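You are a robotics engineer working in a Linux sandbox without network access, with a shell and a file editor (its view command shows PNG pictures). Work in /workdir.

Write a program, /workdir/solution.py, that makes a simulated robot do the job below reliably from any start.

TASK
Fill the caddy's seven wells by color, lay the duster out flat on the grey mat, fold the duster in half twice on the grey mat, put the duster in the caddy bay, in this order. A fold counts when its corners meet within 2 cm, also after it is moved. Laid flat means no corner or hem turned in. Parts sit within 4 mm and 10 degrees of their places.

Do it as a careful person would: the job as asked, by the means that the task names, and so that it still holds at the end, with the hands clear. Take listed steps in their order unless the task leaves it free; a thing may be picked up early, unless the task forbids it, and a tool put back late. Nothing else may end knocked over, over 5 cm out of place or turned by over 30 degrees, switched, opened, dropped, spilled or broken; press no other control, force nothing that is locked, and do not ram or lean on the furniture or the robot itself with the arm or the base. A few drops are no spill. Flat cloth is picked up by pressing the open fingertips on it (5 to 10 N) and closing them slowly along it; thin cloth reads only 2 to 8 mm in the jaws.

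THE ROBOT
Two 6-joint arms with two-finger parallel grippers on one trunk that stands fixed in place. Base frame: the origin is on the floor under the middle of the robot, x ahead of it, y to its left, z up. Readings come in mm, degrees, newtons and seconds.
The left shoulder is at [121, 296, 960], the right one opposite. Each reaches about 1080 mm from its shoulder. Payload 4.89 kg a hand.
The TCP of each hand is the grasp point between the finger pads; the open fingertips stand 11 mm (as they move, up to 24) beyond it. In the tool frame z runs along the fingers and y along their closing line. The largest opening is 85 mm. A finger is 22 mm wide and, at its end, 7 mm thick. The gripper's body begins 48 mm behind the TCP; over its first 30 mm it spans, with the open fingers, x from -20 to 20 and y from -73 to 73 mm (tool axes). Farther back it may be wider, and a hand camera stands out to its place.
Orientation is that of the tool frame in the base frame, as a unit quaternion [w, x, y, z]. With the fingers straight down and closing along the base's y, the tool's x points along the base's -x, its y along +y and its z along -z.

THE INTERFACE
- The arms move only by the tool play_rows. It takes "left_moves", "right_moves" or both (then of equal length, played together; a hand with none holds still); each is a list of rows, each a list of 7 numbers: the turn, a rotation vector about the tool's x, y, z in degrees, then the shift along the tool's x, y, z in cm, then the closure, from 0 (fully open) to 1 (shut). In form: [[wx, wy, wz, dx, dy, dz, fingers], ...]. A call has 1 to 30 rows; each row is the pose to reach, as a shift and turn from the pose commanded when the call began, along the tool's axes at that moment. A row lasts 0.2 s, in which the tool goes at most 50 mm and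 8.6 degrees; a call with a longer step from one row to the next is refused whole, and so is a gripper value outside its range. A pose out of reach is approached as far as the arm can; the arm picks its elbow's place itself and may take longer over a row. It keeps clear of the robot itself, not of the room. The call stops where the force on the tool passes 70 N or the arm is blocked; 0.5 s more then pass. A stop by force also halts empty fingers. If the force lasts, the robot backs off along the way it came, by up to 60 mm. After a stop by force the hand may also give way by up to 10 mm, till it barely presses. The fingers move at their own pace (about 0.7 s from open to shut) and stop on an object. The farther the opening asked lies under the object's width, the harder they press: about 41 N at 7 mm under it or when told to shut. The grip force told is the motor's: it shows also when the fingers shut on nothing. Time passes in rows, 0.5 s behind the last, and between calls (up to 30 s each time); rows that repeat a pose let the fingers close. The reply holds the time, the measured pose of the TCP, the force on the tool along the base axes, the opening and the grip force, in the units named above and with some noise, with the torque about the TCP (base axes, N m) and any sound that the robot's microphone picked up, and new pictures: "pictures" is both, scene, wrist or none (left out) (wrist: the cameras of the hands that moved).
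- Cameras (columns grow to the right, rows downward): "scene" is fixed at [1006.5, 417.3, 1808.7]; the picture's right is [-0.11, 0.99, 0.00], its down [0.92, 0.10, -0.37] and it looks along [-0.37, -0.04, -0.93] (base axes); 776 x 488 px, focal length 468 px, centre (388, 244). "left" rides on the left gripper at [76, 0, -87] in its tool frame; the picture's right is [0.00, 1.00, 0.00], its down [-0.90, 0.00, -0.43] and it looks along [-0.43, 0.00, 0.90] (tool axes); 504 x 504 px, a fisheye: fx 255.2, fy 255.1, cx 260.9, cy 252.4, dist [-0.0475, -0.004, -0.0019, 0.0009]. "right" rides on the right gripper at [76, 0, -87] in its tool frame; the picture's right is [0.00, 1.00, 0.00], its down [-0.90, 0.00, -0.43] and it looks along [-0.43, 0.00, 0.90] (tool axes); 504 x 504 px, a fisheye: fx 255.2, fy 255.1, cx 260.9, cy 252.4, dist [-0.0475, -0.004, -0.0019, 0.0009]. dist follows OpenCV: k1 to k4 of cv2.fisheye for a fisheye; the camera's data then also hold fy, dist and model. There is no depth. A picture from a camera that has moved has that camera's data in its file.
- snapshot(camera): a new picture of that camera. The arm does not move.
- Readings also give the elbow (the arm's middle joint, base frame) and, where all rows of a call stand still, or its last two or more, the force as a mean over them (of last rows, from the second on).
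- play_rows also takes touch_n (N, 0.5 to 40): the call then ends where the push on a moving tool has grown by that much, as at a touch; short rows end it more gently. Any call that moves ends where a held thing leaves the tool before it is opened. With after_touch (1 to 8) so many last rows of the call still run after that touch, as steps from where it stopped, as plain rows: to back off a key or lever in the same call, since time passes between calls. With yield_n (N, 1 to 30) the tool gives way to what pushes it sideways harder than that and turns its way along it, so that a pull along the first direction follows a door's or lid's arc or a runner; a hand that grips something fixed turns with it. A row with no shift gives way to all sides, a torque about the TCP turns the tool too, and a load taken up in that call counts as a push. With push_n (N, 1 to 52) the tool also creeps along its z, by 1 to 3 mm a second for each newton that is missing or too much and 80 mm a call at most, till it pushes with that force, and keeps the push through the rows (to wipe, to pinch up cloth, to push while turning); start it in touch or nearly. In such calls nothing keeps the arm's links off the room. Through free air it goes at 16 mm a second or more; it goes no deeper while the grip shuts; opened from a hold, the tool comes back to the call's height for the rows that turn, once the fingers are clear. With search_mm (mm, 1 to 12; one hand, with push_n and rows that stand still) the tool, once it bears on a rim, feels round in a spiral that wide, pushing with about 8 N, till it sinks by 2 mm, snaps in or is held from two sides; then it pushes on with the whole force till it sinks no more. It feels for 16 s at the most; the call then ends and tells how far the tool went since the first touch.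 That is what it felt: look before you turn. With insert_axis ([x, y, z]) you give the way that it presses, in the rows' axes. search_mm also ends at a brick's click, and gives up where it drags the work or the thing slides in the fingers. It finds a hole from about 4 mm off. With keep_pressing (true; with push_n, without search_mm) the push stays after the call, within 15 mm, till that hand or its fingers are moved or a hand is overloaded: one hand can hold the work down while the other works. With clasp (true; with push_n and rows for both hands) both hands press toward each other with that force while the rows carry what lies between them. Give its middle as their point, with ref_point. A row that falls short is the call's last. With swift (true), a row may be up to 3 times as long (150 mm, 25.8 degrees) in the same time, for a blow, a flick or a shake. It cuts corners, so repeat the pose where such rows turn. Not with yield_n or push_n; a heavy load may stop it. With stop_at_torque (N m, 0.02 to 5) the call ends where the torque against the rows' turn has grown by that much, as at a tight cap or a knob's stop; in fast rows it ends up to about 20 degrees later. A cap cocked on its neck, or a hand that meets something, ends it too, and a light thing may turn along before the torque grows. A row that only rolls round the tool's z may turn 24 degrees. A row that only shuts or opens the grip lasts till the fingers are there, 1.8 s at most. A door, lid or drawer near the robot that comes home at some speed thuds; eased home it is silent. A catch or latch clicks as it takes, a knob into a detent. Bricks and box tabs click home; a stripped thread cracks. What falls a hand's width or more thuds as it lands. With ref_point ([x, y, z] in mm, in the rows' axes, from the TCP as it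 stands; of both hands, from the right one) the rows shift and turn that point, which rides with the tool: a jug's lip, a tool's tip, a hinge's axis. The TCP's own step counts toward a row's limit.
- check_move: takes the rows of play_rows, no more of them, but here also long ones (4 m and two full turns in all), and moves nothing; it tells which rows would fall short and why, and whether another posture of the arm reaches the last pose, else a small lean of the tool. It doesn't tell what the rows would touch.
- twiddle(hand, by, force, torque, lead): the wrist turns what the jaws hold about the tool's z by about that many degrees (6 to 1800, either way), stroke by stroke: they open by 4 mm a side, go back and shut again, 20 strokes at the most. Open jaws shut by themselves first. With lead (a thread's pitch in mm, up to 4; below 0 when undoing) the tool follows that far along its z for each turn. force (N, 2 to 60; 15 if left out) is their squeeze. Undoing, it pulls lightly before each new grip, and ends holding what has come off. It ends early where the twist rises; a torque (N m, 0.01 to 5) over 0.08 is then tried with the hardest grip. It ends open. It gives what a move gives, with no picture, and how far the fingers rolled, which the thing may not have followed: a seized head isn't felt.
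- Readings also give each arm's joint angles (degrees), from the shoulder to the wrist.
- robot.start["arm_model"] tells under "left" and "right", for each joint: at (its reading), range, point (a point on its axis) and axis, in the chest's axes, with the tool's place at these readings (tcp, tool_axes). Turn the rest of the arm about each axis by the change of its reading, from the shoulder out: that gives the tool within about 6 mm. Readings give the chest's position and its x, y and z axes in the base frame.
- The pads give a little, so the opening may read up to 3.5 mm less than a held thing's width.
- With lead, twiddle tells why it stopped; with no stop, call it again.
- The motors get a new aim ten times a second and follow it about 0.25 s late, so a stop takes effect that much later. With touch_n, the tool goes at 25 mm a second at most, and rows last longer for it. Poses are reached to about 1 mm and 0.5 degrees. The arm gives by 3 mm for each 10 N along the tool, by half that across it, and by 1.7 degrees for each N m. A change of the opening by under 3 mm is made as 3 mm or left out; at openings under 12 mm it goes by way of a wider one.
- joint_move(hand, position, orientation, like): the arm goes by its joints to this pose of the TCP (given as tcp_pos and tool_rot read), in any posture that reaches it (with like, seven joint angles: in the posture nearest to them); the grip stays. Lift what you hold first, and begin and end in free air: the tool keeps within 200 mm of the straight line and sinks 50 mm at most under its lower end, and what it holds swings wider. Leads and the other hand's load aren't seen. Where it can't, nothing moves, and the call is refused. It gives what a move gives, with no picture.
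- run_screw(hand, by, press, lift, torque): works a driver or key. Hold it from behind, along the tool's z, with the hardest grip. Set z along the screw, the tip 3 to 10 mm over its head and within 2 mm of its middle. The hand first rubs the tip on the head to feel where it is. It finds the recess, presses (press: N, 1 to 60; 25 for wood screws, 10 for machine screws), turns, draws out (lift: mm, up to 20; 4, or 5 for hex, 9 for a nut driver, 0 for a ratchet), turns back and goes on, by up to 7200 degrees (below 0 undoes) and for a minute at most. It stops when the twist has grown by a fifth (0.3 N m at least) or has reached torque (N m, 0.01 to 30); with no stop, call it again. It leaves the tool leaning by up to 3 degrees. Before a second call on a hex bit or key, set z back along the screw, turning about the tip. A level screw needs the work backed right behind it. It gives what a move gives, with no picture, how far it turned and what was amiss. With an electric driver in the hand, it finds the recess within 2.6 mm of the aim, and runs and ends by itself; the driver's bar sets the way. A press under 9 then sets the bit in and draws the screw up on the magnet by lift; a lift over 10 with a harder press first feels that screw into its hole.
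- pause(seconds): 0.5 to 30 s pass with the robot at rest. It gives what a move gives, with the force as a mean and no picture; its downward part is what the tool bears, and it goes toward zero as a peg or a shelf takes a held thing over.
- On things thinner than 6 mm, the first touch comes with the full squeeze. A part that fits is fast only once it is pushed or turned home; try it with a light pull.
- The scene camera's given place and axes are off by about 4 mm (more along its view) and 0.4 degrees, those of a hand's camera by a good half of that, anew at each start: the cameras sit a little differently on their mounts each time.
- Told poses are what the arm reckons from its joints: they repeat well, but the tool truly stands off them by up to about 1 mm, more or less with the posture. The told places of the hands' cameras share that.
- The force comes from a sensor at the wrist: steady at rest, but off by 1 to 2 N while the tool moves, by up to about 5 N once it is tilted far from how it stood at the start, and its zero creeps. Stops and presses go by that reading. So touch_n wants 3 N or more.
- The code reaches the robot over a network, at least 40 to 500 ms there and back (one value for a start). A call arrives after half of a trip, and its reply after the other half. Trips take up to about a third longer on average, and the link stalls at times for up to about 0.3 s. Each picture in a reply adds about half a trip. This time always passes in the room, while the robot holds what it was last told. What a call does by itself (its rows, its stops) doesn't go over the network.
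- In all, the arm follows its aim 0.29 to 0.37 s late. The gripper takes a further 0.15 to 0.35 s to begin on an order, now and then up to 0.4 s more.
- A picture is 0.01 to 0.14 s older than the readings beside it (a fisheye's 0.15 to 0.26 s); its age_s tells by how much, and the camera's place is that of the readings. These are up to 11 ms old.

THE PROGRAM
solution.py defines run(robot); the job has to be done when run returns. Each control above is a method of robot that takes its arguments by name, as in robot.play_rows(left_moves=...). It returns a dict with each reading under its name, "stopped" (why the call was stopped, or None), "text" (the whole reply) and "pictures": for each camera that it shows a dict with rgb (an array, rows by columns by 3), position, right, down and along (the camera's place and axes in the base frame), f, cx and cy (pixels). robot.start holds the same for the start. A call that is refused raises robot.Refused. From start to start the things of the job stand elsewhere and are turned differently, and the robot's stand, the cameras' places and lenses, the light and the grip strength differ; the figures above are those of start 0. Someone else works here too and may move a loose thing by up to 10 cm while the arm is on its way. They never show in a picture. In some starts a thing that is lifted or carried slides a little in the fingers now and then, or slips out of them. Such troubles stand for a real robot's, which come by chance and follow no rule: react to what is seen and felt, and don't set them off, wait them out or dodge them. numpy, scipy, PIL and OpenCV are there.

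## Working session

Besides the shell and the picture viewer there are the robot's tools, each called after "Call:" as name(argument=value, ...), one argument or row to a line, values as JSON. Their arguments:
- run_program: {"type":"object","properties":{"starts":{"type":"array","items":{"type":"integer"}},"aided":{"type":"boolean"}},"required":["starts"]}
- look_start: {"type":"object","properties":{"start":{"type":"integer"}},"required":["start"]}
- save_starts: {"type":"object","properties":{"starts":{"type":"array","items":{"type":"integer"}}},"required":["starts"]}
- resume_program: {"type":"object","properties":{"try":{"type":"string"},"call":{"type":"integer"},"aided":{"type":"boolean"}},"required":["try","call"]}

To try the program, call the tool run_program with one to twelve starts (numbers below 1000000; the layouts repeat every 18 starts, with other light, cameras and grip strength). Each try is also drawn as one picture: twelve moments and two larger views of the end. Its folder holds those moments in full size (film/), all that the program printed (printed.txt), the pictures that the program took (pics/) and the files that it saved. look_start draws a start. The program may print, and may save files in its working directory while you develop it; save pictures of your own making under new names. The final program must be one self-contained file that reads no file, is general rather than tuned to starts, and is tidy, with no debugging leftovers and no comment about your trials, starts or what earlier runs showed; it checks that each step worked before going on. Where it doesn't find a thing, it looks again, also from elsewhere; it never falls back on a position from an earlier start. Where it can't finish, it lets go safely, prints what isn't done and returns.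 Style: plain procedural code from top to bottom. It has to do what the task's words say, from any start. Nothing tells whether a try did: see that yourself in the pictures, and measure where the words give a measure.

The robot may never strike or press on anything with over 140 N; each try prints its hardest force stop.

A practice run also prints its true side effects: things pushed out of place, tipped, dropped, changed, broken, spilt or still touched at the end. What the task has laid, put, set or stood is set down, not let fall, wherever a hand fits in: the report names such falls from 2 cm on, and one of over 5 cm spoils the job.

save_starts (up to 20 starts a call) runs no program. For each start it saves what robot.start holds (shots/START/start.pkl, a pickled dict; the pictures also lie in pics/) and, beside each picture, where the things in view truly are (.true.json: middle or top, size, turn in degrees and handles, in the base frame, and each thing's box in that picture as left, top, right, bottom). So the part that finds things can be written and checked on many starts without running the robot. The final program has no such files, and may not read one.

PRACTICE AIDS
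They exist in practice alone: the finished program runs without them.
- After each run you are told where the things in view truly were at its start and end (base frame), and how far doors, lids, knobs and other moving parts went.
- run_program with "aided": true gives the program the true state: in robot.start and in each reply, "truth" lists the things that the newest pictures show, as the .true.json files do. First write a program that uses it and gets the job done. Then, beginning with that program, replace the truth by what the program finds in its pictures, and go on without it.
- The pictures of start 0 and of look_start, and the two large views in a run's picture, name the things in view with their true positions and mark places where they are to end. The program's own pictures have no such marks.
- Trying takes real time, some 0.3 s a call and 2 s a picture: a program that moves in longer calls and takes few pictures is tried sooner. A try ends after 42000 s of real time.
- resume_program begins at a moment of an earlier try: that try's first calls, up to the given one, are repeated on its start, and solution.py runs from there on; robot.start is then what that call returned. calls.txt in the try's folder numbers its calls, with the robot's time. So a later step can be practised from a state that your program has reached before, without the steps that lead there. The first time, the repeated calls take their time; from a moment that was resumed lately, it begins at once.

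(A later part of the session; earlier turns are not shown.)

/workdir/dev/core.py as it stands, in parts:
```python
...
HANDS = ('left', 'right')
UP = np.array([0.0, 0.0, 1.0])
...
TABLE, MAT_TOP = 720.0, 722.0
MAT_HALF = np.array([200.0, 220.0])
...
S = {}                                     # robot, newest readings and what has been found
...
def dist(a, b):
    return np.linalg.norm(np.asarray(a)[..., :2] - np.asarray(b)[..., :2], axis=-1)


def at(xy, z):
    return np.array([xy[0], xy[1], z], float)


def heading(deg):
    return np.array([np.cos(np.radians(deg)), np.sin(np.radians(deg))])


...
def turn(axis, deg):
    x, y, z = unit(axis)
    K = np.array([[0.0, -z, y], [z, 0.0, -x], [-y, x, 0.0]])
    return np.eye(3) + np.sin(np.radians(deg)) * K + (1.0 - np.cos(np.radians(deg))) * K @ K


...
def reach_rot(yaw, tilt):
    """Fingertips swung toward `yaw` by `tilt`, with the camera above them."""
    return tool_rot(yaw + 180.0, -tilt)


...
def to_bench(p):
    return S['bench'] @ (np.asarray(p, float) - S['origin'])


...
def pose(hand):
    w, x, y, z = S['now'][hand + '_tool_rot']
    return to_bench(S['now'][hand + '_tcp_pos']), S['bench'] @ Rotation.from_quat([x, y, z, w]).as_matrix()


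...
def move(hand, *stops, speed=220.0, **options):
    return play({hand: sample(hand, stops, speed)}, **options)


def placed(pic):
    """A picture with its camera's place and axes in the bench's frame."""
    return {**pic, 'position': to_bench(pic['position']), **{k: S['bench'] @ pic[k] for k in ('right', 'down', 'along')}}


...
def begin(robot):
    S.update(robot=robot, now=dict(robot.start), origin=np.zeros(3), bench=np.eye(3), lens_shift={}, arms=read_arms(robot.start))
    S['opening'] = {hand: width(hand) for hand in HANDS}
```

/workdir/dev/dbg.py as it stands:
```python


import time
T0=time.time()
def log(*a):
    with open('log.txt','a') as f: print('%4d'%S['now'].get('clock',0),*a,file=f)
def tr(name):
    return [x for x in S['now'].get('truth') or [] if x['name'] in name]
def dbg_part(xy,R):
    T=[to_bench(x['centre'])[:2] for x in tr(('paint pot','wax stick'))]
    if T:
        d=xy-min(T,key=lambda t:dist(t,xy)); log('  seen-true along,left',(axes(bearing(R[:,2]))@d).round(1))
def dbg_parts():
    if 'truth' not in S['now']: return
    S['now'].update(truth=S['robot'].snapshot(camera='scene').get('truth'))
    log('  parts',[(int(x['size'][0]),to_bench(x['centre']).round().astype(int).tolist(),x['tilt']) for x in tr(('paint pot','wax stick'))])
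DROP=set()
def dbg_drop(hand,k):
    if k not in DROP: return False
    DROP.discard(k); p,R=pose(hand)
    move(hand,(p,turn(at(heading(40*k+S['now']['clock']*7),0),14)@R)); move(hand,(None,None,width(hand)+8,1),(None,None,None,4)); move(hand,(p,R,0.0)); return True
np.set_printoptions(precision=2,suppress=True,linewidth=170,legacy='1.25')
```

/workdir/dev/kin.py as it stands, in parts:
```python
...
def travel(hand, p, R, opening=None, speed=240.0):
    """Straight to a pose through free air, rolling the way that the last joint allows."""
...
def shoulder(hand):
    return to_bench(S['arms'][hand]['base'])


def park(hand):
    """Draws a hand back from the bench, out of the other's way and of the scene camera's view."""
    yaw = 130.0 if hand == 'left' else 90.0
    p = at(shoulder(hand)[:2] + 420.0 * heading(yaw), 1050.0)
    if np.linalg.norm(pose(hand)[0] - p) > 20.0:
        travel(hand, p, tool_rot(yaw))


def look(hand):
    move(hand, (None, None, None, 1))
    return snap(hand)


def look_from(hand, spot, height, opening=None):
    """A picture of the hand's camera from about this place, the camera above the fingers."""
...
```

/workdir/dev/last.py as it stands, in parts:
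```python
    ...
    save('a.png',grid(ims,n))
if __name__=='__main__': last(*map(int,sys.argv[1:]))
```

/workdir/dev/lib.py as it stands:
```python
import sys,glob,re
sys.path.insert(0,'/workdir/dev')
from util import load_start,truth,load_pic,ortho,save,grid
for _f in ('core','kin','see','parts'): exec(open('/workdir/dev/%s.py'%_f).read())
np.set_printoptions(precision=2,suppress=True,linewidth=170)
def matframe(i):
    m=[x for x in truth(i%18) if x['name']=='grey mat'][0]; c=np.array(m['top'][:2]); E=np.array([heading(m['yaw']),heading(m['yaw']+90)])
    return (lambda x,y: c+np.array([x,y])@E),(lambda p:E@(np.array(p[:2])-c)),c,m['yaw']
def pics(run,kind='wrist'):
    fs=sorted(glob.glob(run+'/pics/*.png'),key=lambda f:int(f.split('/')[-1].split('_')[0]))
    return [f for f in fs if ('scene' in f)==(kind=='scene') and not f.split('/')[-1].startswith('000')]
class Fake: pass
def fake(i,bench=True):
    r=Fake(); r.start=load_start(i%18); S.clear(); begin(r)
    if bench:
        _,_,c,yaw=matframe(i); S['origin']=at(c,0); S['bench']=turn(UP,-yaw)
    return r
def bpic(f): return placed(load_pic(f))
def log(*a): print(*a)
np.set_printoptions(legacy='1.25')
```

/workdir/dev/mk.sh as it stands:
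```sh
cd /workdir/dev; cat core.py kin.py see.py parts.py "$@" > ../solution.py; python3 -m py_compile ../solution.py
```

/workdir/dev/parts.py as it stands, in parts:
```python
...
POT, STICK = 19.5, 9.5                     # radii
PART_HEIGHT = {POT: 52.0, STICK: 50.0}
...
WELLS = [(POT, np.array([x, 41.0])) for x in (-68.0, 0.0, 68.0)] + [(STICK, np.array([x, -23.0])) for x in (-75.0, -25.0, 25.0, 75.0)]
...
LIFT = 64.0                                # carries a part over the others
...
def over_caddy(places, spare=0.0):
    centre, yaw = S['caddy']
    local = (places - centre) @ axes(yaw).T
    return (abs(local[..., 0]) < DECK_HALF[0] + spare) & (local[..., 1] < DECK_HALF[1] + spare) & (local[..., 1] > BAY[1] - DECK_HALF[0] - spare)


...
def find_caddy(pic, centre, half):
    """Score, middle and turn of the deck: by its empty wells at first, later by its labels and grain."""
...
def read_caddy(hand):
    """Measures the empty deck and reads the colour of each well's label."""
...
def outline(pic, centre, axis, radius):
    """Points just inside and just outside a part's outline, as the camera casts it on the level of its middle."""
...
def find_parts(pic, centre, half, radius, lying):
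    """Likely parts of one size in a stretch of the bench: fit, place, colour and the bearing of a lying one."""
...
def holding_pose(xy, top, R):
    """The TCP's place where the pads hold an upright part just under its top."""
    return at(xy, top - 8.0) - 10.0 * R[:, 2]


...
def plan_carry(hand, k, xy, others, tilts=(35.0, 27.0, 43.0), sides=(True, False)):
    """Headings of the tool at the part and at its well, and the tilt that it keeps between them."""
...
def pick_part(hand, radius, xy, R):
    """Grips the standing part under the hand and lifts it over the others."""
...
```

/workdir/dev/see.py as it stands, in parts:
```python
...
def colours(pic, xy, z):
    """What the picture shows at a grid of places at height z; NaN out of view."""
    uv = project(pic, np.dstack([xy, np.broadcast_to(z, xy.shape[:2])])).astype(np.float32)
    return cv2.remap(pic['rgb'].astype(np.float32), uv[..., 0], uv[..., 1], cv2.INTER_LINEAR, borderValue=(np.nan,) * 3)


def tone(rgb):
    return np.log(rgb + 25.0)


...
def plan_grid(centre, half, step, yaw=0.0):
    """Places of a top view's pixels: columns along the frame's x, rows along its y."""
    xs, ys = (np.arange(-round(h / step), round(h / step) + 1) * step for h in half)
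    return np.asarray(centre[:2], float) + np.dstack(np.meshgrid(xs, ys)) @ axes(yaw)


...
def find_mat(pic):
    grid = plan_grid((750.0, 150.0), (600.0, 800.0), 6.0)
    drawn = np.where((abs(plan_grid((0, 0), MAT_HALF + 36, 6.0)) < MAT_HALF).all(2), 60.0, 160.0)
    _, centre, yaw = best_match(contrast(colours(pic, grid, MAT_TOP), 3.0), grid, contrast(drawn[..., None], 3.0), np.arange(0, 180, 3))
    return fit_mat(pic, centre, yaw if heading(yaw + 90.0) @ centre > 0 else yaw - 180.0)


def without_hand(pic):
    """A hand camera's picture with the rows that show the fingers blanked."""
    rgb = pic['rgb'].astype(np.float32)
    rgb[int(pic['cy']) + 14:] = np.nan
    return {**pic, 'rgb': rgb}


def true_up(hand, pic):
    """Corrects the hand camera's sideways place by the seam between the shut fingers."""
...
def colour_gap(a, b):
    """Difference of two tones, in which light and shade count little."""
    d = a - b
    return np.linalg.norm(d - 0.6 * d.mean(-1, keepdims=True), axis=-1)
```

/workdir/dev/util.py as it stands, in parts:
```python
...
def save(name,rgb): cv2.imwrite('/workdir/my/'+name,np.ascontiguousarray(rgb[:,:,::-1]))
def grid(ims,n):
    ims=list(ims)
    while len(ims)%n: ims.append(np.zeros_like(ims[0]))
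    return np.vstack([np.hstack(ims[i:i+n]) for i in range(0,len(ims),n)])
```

Call:
run_program(
  starts=[3],
  aided=true,
)

```text
start 3: the program ran to its end; ended at 272 s after 208 calls; force stops 0; side effects: none; picture: runs/024_start3/film.png
truly, at the start (base frame, mm): paint pot middle [931.0, -249.0, 746.0], turned -151.0 degrees; paint pot middle [926.0, -325.0, 746.0], turned 73.0 degrees; paint pot middle [1018.0, -252.0, 746.0], turned 13.0 degrees; wax stick middle [869.0, -263.0, 745.0], turned -116.0 degrees; wax stick middle [827.0, -264.0, 745.0], turned -18.0 degrees; wax stick middle [1026.0, -364.0, 745.0], turned 45.0 degrees; wax stick middle [830.0, -346.0, 745.0], turned -105.0 degrees; duster middle [654.0, -272.0, 735.0], its own corners [[638.0, -208.0, 721.0], [557.0, -256.0, 721.0], [773.0, -309.0, 721.0], [727.0, -180.0, 722.0]], 32% lying open; grey mat top [798.0, 25.0, 722.0], turned -90.0 degrees; caddy bay top [686.0, -483.0, 726.0], turned -90.0 degrees; touch-up caddy middle [748.0, -483.0, 738.0], turned -90.0 degrees
truly, at the end (base frame, mm): paint pot middle [931.0, -249.0, 746.0], turned -151.0 degrees; paint pot middle [926.0, -325.0, 746.0], turned 73.0 degrees; paint pot middle [1018.0, -252.0, 746.0], turned 13.0 degrees; wax stick middle [869.0, -263.0, 745.0], turned -116.0 degrees; wax stick middle [844.0, -271.0, 745.0], turned -10.0 degrees; wax stick middle [1026.0, -364.0, 745.0], turned 45.0 degrees; wax stick middle [831.0, -346.0, 745.0], turned -103.0 degrees; duster middle [654.0, -272.0, 735.0], its own corners [[638.0, -208.0, 721.0], [557.0, -256.0, 721.0], [773.0, -309.0, 721.0], [727.0, -180.0, 722.0]], 32% lying open; grey mat top [798.0, 25.0, 722.0], turned -90.0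 degrees; caddy bay top [686.0, -483.0, 726.0], turned -90.0 degrees; touch-up caddy middle [748.0, -483.0, 738.0], turned -90.0 degrees
```

```bash
cd /workdir; cat runs/024_start3/log.txt | cut -c1-130 | head -24
```

```text
  19 0 9.5 ([0, 0, -4], 0, 19.2) ([0, 0, -4], 0, 19.2) ([0, 0, -5], 0, 19.2)
  36 1 9.5 ([1, 0, -5], 0, 19.2) ([-1, 0, -5], 1, 19.2) ([0, 0, -5], 1, 19.2)
  52 2 9.5 ([0, 0, -6], 0, 19.2) ([0, 0, -5], 0, 19.2) ([1, 1, -5], 1, 19.2)
  69 3 9.5 ([0, 1, -5], 0, 19.2) ([0, 0, -5], 0, 19.2) ([0, 0, -6], 1, 19.2)
  86 4 9.5 ([0, 0, -5], 0, 19.2) ([-1, -1, -5], 1, 19.2) ([0, 0, -6], 1, 19.2)
 103 5 9.5 ([0, 0, -4], 1, 19.2) ([0, 0, -4], 1, 19.2) ([0, 1, -4], 0, 19.2)
 120 6 9.5 ([0, 0, -5], 1, 19.2) ([0, 0, -5], 0, 19.2) ([0, 0, -6], 0, 19.2)
 134 SHORT stopped in row 3 (right hand): the held thing left the tool; the comma []
 134 7 9.5 ([-1, 0, -4], 1, 19.2) ([6, 18, -68], 1, 0.0) None
 146 8 9.5 ([0, 0, -5], 1, 19.2) ([0, 0, -5], 1, 19.2) ([0, 1, -5], 0, 19.2)
 162 9 9.5 ([0, 0, -5], 0, 19.2) ([-1, 0, -5], 0, 19.2) ([0, 0, -4], 0, 19.2)
 179 10 9.5 ([0, 0, -5], 0, 19.2) ([0, 0, -4], 1, 19.2) ([0, 0, -4], 0, 19.2)
 196 11 9.5 ([-1, 0, -5], 0, 19.2) ([0, 0, -5], 0, 19.2) ([-1, 0, -4], 0, 19.2)
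 213 12 9.5 ([0, 0, -4], 0, 19.2) ([0, 0, -4], 0, 19.2) ([0, 0, -4], 1, 19.2)
 229 13 9.5 ([0, 0, -5], 0, 19.2) ([0, 0, -4], 0, 19.2) ([0, 0, -5], 1, 19.2)
 246 14 9.5 ([0, 0, -5], 0, 19.2) ([0, 1, -5], 0, 19.2) ([-1, 0, -5], 1, 19.2)
 264 15 9.5 ([0, 0, -5], 0, 19.2) ([0, 0, -6], 0, 19.2) ([0, 0, -6], 0, 19.2)
```

```bash
cd /workdir/dev; python3 - <<'EOF'
exec(open('lib.py').read())
fake(3)
fs=pics('/workdir/runs/022_start3')
print([f.split('/')[-1][:3] for f in fs[:40]])
import json
ims=[]
for f in fs:
    p=bpic(f)
    if p['position'][2]>1080: 
        ims.append(np.nan_to_num(colours(p,plan_grid((330,80),(300,270),1.5),735.))[::-1].astype(np.uint8).copy()); cv2.putText(ims[-1],f.split('/')[-1][:3],(4,16),0,0.5,(255,0,0),1)
save('a.png',grid(ims[:6],3))
EOF
```

```text
['005', '008', '012', '016', '025', '029', '048', '066', '076', '080', '088', '096', '107', '110', '122', '126', '134', '137', '140', '148', '165', '184', '191', '199', '207', '211', '220', '230', '240', '249', '259', '268', '278', '288', '297', '307', '316', '326', '335', '345']
```

View /workdir/my/a.png

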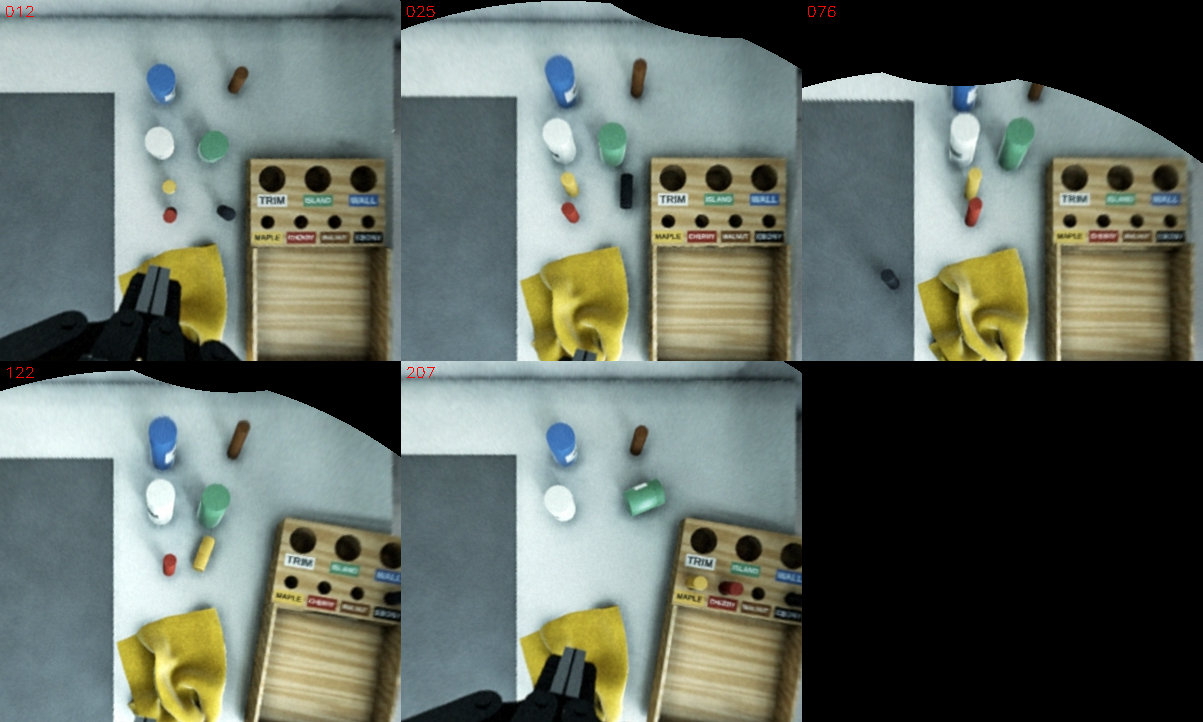

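```bash
cd /workdir/dev; python3 - <<'EOF'
exec(open('lib.py').read())
fake(3)
p=without_hand(bpic(glob.glob('/workdir/runs/022_start3/pics/207_*.png')[0]))
lab=tone(np.array([69,122,94.]))
for lying in (True,False):
  for f,xy,own,yaw in find_parts(p,(400,147),(20,20),POT,lying): print(round(f,2),xy,np.exp(own)-25,yaw,colour_gap(own,lab).round(2))
r=find_parts(p,(350.2,125.9),(240,200),POT,True); print(len(r),[(round(f,2),xy.round().tolist()) for f,xy,own,yaw in r if dist(xy,(400,147))<50])
im=np.nan_to_num(colours(p,plan_grid((400,147),(50,50),0.25),739.))[::-1].astype(np.uint8).copy()
p2=bpic(glob.glob('/workdir/runs/022_start3/pics/220_*.png')[0])
im2=np.nan_to_num(colours(p2,plan_grid((400,147),(50,50),0.25),739.))[::-1].astype(np.uint8).copy()
p3=bpic(glob.glob('/workdir/runs/022_start3/pics/199_*.png')[0])
save('a.png',np.hstack([im,im2,cv2.resize(p3['rgb'],(401,401))]))
EOF
```

```text
0.38 [409.  91.] [149.3  174.28 173.72] 127.5 0.4
0.39 [410. 204.] [140.4  162.39 163.62] 85.0 0.37
0.34 [434. 123.] [115.12 137.83 137.81] 45.0 0.29
0.36 [377. 178.] [121.86 143.11 143.35] 22.5 0.31
0.34 [379. 139.] [121.62 162.79 154.56] 27.5 0.3
0.34 [408.  99.] [142.55 168.28 167.73] 0 0.38
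0.33 [412. 197.] [144.57 166.7  169.68] 0 0.39
0.31 [434. 122.] [115.24 137.27 135.82] 0 0.29
51 [(0.36, [380.0, 180.0]), (0.34, [434.0, 122.0])]
```

View /workdir/my/a.png

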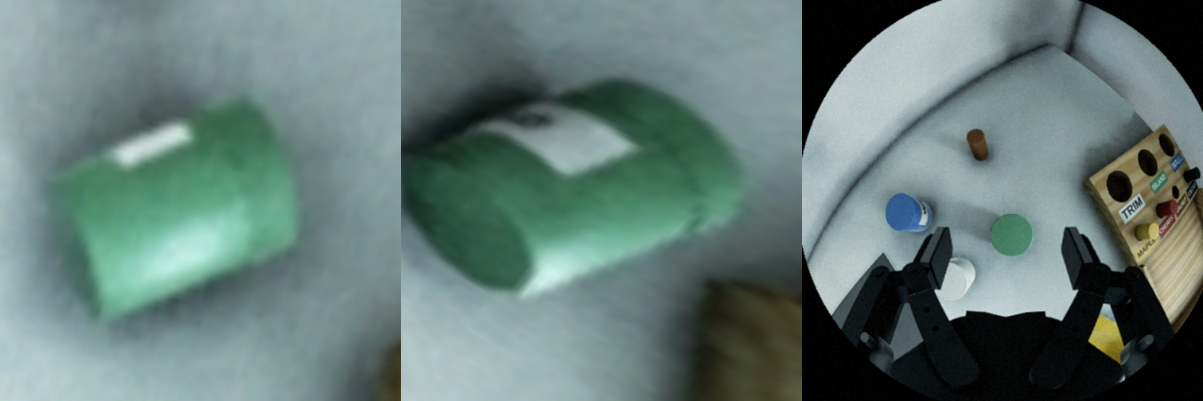

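```bash
cd /workdir/dev; cat > e4.py <<'EOF'

import pickle
def run(robot):
    begin(robot)
    centre,yaw,q=find_mat(placed(robot.start['pictures']['scene']))
    S['origin']=at(centre,0); S['bench']=turn(UP,-yaw)
    _,c,cy=find_caddy(placed(robot.start['pictures']['scene']),(0,50),(750,330))
    S['caddy']=c,cy
    hand=min(HANDS,key=lambda h:dist(shoulder(h),c)); park('left' if hand=='right' else 'right')
    def parts():
        S['now'].update(truth=S['robot'].snapshot(camera=hand).get('truth'))
        return [dict(r=x['size'][0]/2,c=to_bench(x['centre']),tilt=x['tilt'],raw=x) for x in tr(('paint pot','wax stick'))]
    true_up(hand, look_from(hand, S['caddy'][0], 1000.0, 0.0)); read_caddy(hand)
    between=(S['caddy'][0]+[MAT_HALF[0]-60.0,MAT_HALF[1]+60.0])/2
    D=dict(labels=S['labels'],caddy=S['caddy'],between=between,surveys=[],close=[])
    D['surveys'].append((look_from(hand,between,1090.,0.),parts())); home=pose(hand)
    rng=np.random.default_rng(int(abs(centre[0]*100)))
    for rnd in range(2):
        P=D['surveys'][-1][1]
        todo=[x for x in P if x['tilt']<5 and (x['r']>15)==(rnd==0)]
        for x in todo:
            xy=x['c'][:2]; r=POT if x['r']>15 else STICK
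            a,b,t=plan_carry(hand,0 if r==POT else 3,xy,[(y['c'][:2],y['r']) for y in P if y is not x]); R=reach_rot(a,t)
            travel(hand,holding_pose(xy,TABLE+PART_HEIGHT[r],R)+LIFT*UP,R,2*r+36)
            if pick_part(hand,r,xy,R):
                p=pose(hand)[0]; move(hand,(p,turn(at(heading(a+90+rng.uniform(-60,60)),0),-28)@R)); move(hand,(None,None,2*r+14,1),(None,None,None,4)); move(hand,(p+20*UP,R))
        travel(hand,*home,0.); D['surveys'].append((look(hand),parts()))
    for x in D['surveys'][-1][1]:
        xy=x['c'][:2]+rng.uniform(-4,4,2); r=POT if x['r']>15 else STICK
        a,b,t=plan_carry(hand,0 if r==POT else 3,xy,[]); R=reach_rot(a,t)
        travel(hand,holding_pose(xy,TABLE+PART_HEIGHT[r],R)+LIFT*UP,R,2*r+36)
        D['close'].append((look(hand),xy,x))
    pickle.dump(D,open('data.pkl','wb'))
    log([(x['r'],x['c'].round().tolist(),x['tilt']) for x in D['surveys'][-1][1]]); log(D['surveys'][-1][1][0]['raw'])
EOF
sh mk.sh dbg.py e4.py
```

```text
(no output)
```

Call:
run_program(
  starts=[1,2,5,6],
  aided=true,
)

```text
start 1: the program ran to its end; ended at 142 s after 96 calls; force stops 0; side effects: none; picture: runs/025_start1/film.png
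truly, at the start (base frame, mm): paint pot middle [1038.0, -258.0, 746.0], turned 143.0 degrees; paint pot middle [924.0, -332.0, 746.0], turned -59.0 degrees; paint pot middle [851.0, -309.0, 746.0], turned 107.0 degrees; wax stick middle [900.0, -214.0, 745.0], turned -147.0 degrees; wax stick middle [949.0, -224.0, 745.0], turned -159.0 degrees; wax stick middle [1002.0, -322.0, 745.0], turned 23.0 degrees; wax stick middle [954.0, -394.0, 745.0], turned -109.0 degrees; duster middle [661.0, -273.0, 737.0], its own corners [[633.0, -238.0, 721.0], [553.0, -273.0, 721.0], [793.0, -291.0, 721.0], [759.0, -189.0, 722.0]], 32% lying open; grey mat top [798.0, 25.0, 722.0], turned -90.0 degrees; caddy bay top [686.0, -483.0, 726.0], turned -90.0 degrees
truly, at the end (base frame, mm): paint pot middle [1088.0, -316.0, 746.0], turned 138.0 degrees; paint pot middle [938.0, -334.0, 746.0], turned -61.0 degrees; paint pot middle [856.0, -317.0, 746.0], turned 111.0 degrees; wax stick middle [916.0, -283.0, 730.0], turned -159.0 degrees; wax stick middle [924.0, -212.0, 730.0], turned -106.0 degrees; wax stick middle [1023.0, -388.0, 730.0], turned 22.0 degrees; wax stick middle [986.0, -394.0, 730.0], turned 11.0 degrees; duster middle [661.0, -273.0, 737.0], its own corners [[633.0, -238.0, 721.0], [553.0, -273.0, 721.0], [793.0, -291.0, 721.0], [759.0, -189.0, 722.0]], 32% lying open; grey mat top [798.0, 25.0, 722.0], turned -90.0 degrees; caddy bay top [686.0, -483.0, 726.0], turned -90.0 degrees; touch-up caddy middle [748.0, -483.0, 738.0], turned -90.0 degrees

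start 2: the program ran to its end; ended at 145 s after 96 calls; force stops 0; side effects: none; picture: runs/025_start2/film.png
truly, at the start (base frame, mm): paint pot middle [976.0, 505.0, 746.0], turned -54.0 degrees; paint pot middle [882.0, 413.0, 746.0], turned -129.0 degrees; paint pot middle [1037.0, 422.0, 746.0], turned 6.0 degrees; wax stick middle [801.0, 396.0, 745.0], turned -110.0 degrees; wax stick middle [822.0, 462.0, 745.0], turned 156.0 degrees; wax stick middle [890.0, 506.0, 745.0], turned -163.0 degrees; wax stick middle [864.0, 334.0, 745.0], turned 61.0 degrees; duster middle [702.0, 249.0, 734.0], its own corners [[645.0, 282.0, 721.0], [618.0, 176.0, 721.0], [809.0, 311.0, 722.0], [704.0, 382.0, 722.0]], 36% lying open; grey mat top [582.0, 547.0, 722.0], turned -45.0 degrees; caddy bay top [862.0, 108.0, 726.0], turned -45.0 degrees
truly, at the end (base frame, mm): paint pot middle [999.0, 493.0, 746.0], turned -52.0 degrees; paint pot middle [905.0, 398.0, 746.0], turned -122.0 degrees; paint pot middle [1041.0, 378.0, 739.0], turned -8.0 degrees; wax stick middle [762.0, 383.0, 730.0], turned 82.0 degrees; wax stick middle [816.0, 457.0, 730.0], turned 68.0 degrees; wax stick middle [926.0, 433.0, 730.0], turned -146.0 degrees; wax stick middle [821.0, 343.0, 730.0], turned 83.0 degrees; duster middle [702.0, 249.0, 734.0], its own corners [[645.0, 282.0, 721.0], [618.0, 176.0, 721.0], [809.0, 311.0, 721.0], [704.0, 382.0, 722.0]], 36% lying open; grey mat top [582.0, 547.0, 722.0], turned -45.0 degrees; caddy bay top [862.0, 108.0, 726.0], turned -45.0 degrees; touch-up caddy middle [906.0, 152.0, 738.0], turned -45.0 degrees

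start 5: the program ran to its end; ended at 188 s after 98 calls; force stops 0; side effects: none; picture: runs/025_start5/film.png
truly, at the start (base frame, mm): paint pot middle [936.0, 420.0, 746.0], turned 73.0 degrees; paint pot middle [863.0, 346.0, 746.0], turned -86.0 degrees; paint pot middle [847.0, 468.0, 746.0], turned -79.0 degrees; wax stick middle [1041.0, 483.0, 745.0], turned 9.0 degrees; wax stick middle [928.0, 497.0, 745.0], turned 20.0 degrees; wax stick middle [898.0, 585.0, 745.0], turned -138.0 degrees; wax stick middle [793.0, 375.0, 745.0], turned -44.0 degrees; duster middle [707.0, 240.0, 736.0], its own corners [[630.0, 251.0, 721.0], [630.0, 160.0, 721.0], [795.0, 315.0, 721.0], [693.0, 367.0, 722.0]], 36% lying open; grey mat top [582.0, 547.0, 722.0], turned -45.0 degrees; caddy bay top [862.0, 108.0, 726.0], turned -45.0 degrees; work shorts middle [310.0, 776.0, 746.0], its own corners (two of the hem, then the upper outer ends) [[384.0, 811.0, 721.0], [265.0, 680.0, 721.0], [314.0, 787.0, 741.0], [342.0, 773.0, 748.0]], the middle of its top edge [389.0, 799.0, 744.0], 21% lying open; touch-up caddy middle [906.0, 152.0, 738.0], turned -45.0 degrees
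truly, at the end (base frame, mm): paint pot middle [953.0, 421.0, 746.0], turned 66.0 degrees; paint pot middle [881.0, 344.0, 746.0], turned -85.0 degrees; paint pot middle [907.0, 471.0, 739.0], turned -68.0 degrees; wax stick middle [1088.0, 449.0, 730.0], turned 65.0 degrees; wax stick middle [910.0, 633.0, 730.0], turned -37.0 degrees; wax stick middle [1042.0, 459.0, 730.0], turned 139.0 degrees; wax stick middle [766.0, 394.0, 730.0], turned -130.0 degrees; duster middle [707.0, 240.0, 736.0], its own corners [[630.0, 251.0, 721.0], [630.0, 160.0, 721.0], [795.0, 315.0, 721.0], [693.0, 367.0, 722.0]], 36% lying open; caddy bay top [862.0, 108.0, 726.0], turned -45.0 degrees; touch-up caddy middle [906.0, 152.0, 738.0], turned -45.0 degrees

start 6: the program ran to its end; ended at 160 s after 98 calls; force stops 0; side effects: none; picture: runs/025_start6/film.png
truly, at the start (base frame, mm): paint pot middle [918.0, -287.0, 746.0], turned 0.0 degrees; paint pot middle [859.0, -245.0, 746.0], turned -91.0 degrees; paint pot middle [976.0, -399.0, 746.0], turned 124.0 degrees; wax stick middle [851.0, -353.0, 745.0], turned -121.0 degrees; wax stick middle [915.0, -385.0, 745.0], turned 36.0 degrees; wax stick middle [990.0, -343.0, 745.0], turned 77.0 degrees; wax stick middle [832.0, -303.0, 745.0], turned -73.0 degrees; duster middle [671.0, -317.0, 735.0], its own corners [[634.0, -251.0, 721.0], [564.0, -301.0, 721.0], [776.0, -351.0, 721.0], [789.0, -227.0, 722.0]], 37% lying open; grey mat top [798.0, -25.0, 722.0], turned -90.0 degrees; caddy bay top [686.0, -533.0, 726.0], turned -90.0 degrees; touch-up caddy middle [748.0, -533.0, 738.0], turned -90.0 degrees; work shorts middle [768.0, 330.0, 746.0], its own corners (two of the hem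, then the upper outer ends) [[845.0, 302.0, 721.0], [668.0, 294.0, 721.0], [779.0, 334.0, 741.0], [789.0, 305.0, 748.0]], the middle of its top edge [840.0, 289.0, 744.0], 21% lying open
truly, at the end (base frame, mm): paint pot middle [922.0, -346.0, 739.0], turned 10.0 degrees; paint pot middle [875.0, -253.0, 746.0], turned -98.0 degrees; paint pot middle [979.0, -457.0, 739.0], turned 162.0 degrees; wax stick middle [832.0, -338.0, 730.0], turned -130.0 degrees; wax stick middle [997.0, -414.0, 730.0], turned -89.0 degrees; wax stick middle [1020.0, -330.0, 730.0], turned 98.0 degrees; wax stick middle [780.0, -241.0, 731.0], turned 47.0 degrees; duster middle [671.0, -317.0, 735.0], its own corners [[634.0, -251.0, 721.0], [564.0, -301.0, 721.0], [776.0, -351.0, 721.0], [789.0, -227.0, 722.0]], 37% lying open; grey mat top [798.0, -25.0, 722.0], turned -90.0 degrees; caddy bay top [686.0, -533.0, 726.0], turned -90.0 degrees; touch-up caddy middle [748.0, -533.0, 738.0], turned -90.0 degrees
```

```bash
cd /workdir/dev; cut -c1-420 ../runs/025_start6/log.txt | tail -2; python3 - <<'EOF'
exec(open('lib.py').read())
import pickle
ims=[]
for i in (1,2,5,6):
    D=pickle.load(open('/workdir/runs/025_start%d/data.pkl'%i,'rb'))
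    ims.append(np.nan_to_num(colours(D['surveys'][-1][0],plan_grid((320,150),(200,200),1.0),735.))[::-1].astype(np.uint8).copy())
    
save('a.png',grid(ims,4)[:, :])
EOF
```

```text
 160 [(19.5, [315.0, 121.0, 739.0], 89), (19.5, [222.0, 74.0, 746.0], 0), (19.5, [426.0, 178.0, 739.0], 89), (9.5, [307.0, 31.0, 730.0], 90), (9.5, [383.0, 196.0, 730.0], 90), (9.5, [299.0, 219.0, 730.0], 90), (9.5, [210.0, -21.0, 731.0], 92)]
 160 {'name': 'paint pot', 'centre': [922.0, -346.0, 739.0], 'size': [39.0, 39.0, 52.0], 'yaw': 10.0, 'tilt': 89, 'foot_top_z': [711.0, 768.0]}
```

View /workdir/my/a.png

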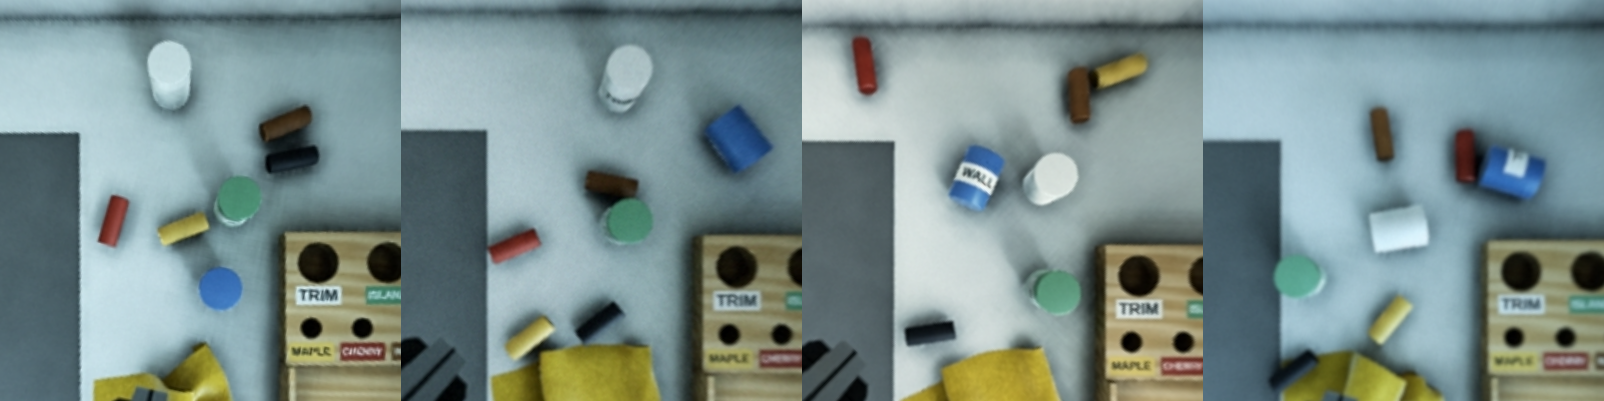

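```bash
cd /workdir/dev; cat > t_det.py <<'EOF'
exec(open('lib.py').read())
import pickle,time
log=lambda *a:None
DATA=[]
for i in (1,2,5,6):
    D=pickle.load(open('/workdir/runs/025_start%d/data.pkl'%i,'rb')); DATA.append((i,D))
def old_fit(pic, spots, z, axis, radius):
    seen = tone(colours(pic, spots[:, None] + outline(pic, at(spots.mean(0), z), axis, radius), z))
    own = np.median(np.nan_to_num(np.concatenate([seen[:, :32:2], seen[:, 64:]], 1)), 1)
    gaps = colour_gap(seen, own[:, None])
    step = (gaps[:, 32:64] - gaps[:, :32]) / (0.1 + 0.4 * np.median(np.nan_to_num(gaps[:, 32:64]), 1, keepdims=True))
    return np.tanh(np.nan_to_num(step)).mean(1), own
def two_fit(pic, spots, z, axis, radius):
    seen = tone(colours(pic, spots[:, None] + outline(pic, at(spots.mean(0), z), axis, radius), z))
    own = np.median(np.nan_to_num(np.concatenate([seen[:, :32:2], seen[:, 64:]], 1)), 1)
    fits=[]
    d=seen-own[:,None]
    for shade,floor in ((0.6,0.1),(0.97,0.05)):
        gaps=np.linalg.norm(d-shade*d.mean(-1,keepdims=True),axis=-1)
        step = (gaps[:, 32:64] - gaps[:, :32]) / (floor + 0.4 * np.median(np.nan_to_num(gaps[:, 32:64]), 1, keepdims=True))
        fits.append(np.tanh(np.nan_to_num(step)).mean(1))
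    return np.max(fits,0), own
def edge_fit(pic, spots, z, axis, radius):
    seen = tone(colours(pic, spots[:, None] + outline(pic, at(spots.mean(0), z), axis, radius), z))
    own = np.median(np.nan_to_num(np.concatenate([seen[:, :32:2], seen[:, 64:]], 1)), 1)
    a,b=seen[:,:32],seen[:,32:64]
    across=colour_gap(a,b); along=np.minimum(colour_gap(a,np.roll(a,1,1)),colour_gap(a,np.roll(a,-1,1)))+np.minimum(colour_gap(b,np.roll(b,1,1)),colour_gap(b,np.roll(b,-1,1)))
    return np.tanh(np.nan_to_num(np.maximum(across-along,0)/0.12)).mean(1), own
def evaluate(name,fit):
    global outline_fit
    outline_fit=fit; out=[]
    for i,D in DATA:
        fake(i); S['labels']=D['labels']; S['caddy']=D['caddy']
        pic,P=D['surveys'][-1]; pic=without_hand(pic); row=[]
        for radius in (POT,STICK):
            C=[(f,xy,own,ly) for ly in (0,1) for f,xy,own,_ in find_parts(pic,D['between'],(240.,200.),radius,bool(ly))]
            for k in range(7):
                if WELLS[k][0]!=radius: continue
                x=P[k]; cost=lambda c:1.5*colour_gap(c[2],S['labels'][k])-c[0]
                t=[c for c in C if dist(c[1],x['c'])<12]; f=[c for c in C if dist(c[1],x['c'])>32 and not over_caddy(c[1]) and min(dist(c[1],y['c']) for y in P)>32]
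                bt=min(t,key=cost) if t else None
                row.append('%s%s%.2f/%.2f/%.2f'%('WGBmcwe'[k],'_' if x['tilt']>45 else '|',bt[0] if t else 0,cost(bt) if t else 9,min(map(cost,f))))
        print(name,i,' '.join(row))
if __name__=='__main__':
    for n,f in (('old',old_fit),('two',two_fit),('edge',edge_fit)): evaluate(n,f)
EOF
time python3 t_det.py
```

```text
old 1 W|0.80/-0.72/-0.41 G|0.49/-0.30/-0.17 B|0.89/-0.51/0.22 m_0.85/-0.79/-0.11 c_0.89/-0.54/0.36 w_0.84/-0.76/0.10 e_0.66/-0.37/0.52
old 2 W|0.74/-0.69/-0.47 G|0.70/-0.56/-0.16 B_0.79/-0.71/0.13 m_0.71/-0.60/0.04 c_0.82/-0.29/0.03 w_0.88/-0.15/-0.15 e_0.79/-0.01/-0.38
old 5 W|0.80/-0.78/-0.49 G|0.58/-0.34/-0.16 B_0.00/9.00/0.22 m_0.75/-0.46/-0.05 c_0.92/-0.81/0.24 w_0.88/-0.78/-0.11 e_0.87/-0.51/-0.26
old 6 W_0.73/-0.52/-0.47 G|0.61/-0.27/-0.21 B_0.67/-0.36/-0.02 m_0.68/-0.60/-0.16 c_0.89/-0.56/0.12 w_0.85/-0.76/-0.19 e_0.42/3.63/-0.02
two 1 W|0.80/-0.72/-0.41 G|0.62/-0.43/-0.17 B|0.95/-0.57/0.22 m_0.92/-0.85/-0.12 c_0.94/-0.59/0.33 w_0.89/-0.81/0.03 e_0.66/-0.37/0.52
two 2 W|0.74/-0.69/-0.47 G|0.70/-0.57/-0.17 B_0.90/-0.82/0.13 m_0.78/-0.67/0.04 c_0.92/-0.46/0.03 w_0.92/-0.18/-0.15 e_0.79/-0.01/-0.38
two 5 W|0.80/-0.78/-0.49 G|0.64/-0.41/-0.16 B_0.00/9.00/0.22 m_0.87/-0.55/-0.10 c_0.93/-0.82/0.24 w_0.88/-0.78/-0.11 e_0.87/-0.51/-0.26
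two 6 W_0.73/-0.52/-0.47 G|0.74/-0.40/-0.21 B_0.75/-0.51/-0.02 m_0.84/-0.76/-0.21 c_0.92/-0.60/0.12 w_0.85/-0.76/-0.19 e_0.42/3.63/-0.02
edge 1 W|0.92/-0.85/-0.36 G|0.87/-0.67/-0.19 B|1.00/-0.62/0.21 m_1.00/-0.93/-0.15 c_1.00/-0.64/0.24 w_0.98/-0.79/-0.14 e_0.96/-0.46/0.36
edge 2 W|0.82/-0.77/-0.42 G|0.75/-0.61/-0.18 B_0.97/-0.89/0.11 m_0.98/-0.88/-0.04 c_1.00/-0.53/-0.14 w_0.98/-0.25/-0.32 e_0.68/-0.40/-0.52
edge 5 W|0.89/-0.87/-0.38 G|0.73/-0.49/-0.18 B_0.96/-0.24/0.21 m_0.95/-0.59/-0.19 c_1.00/-0.89/0.12 w_0.97/-0.88/-0.23 e_1.00/-0.70/-0.36
edge 6 W_0.89/-0.70/-0.43 G|0.74/-0.39/-0.22 B_0.89/-0.61/-0.02 m_0.98/-0.83/-0.18 c_1.00/-0.67/0.02 w_1.00/-0.91/-0.30 e_0.00/9.00/-0.15
real	2m10.230s
user	2m10.289s
sys	0m0.088s
```

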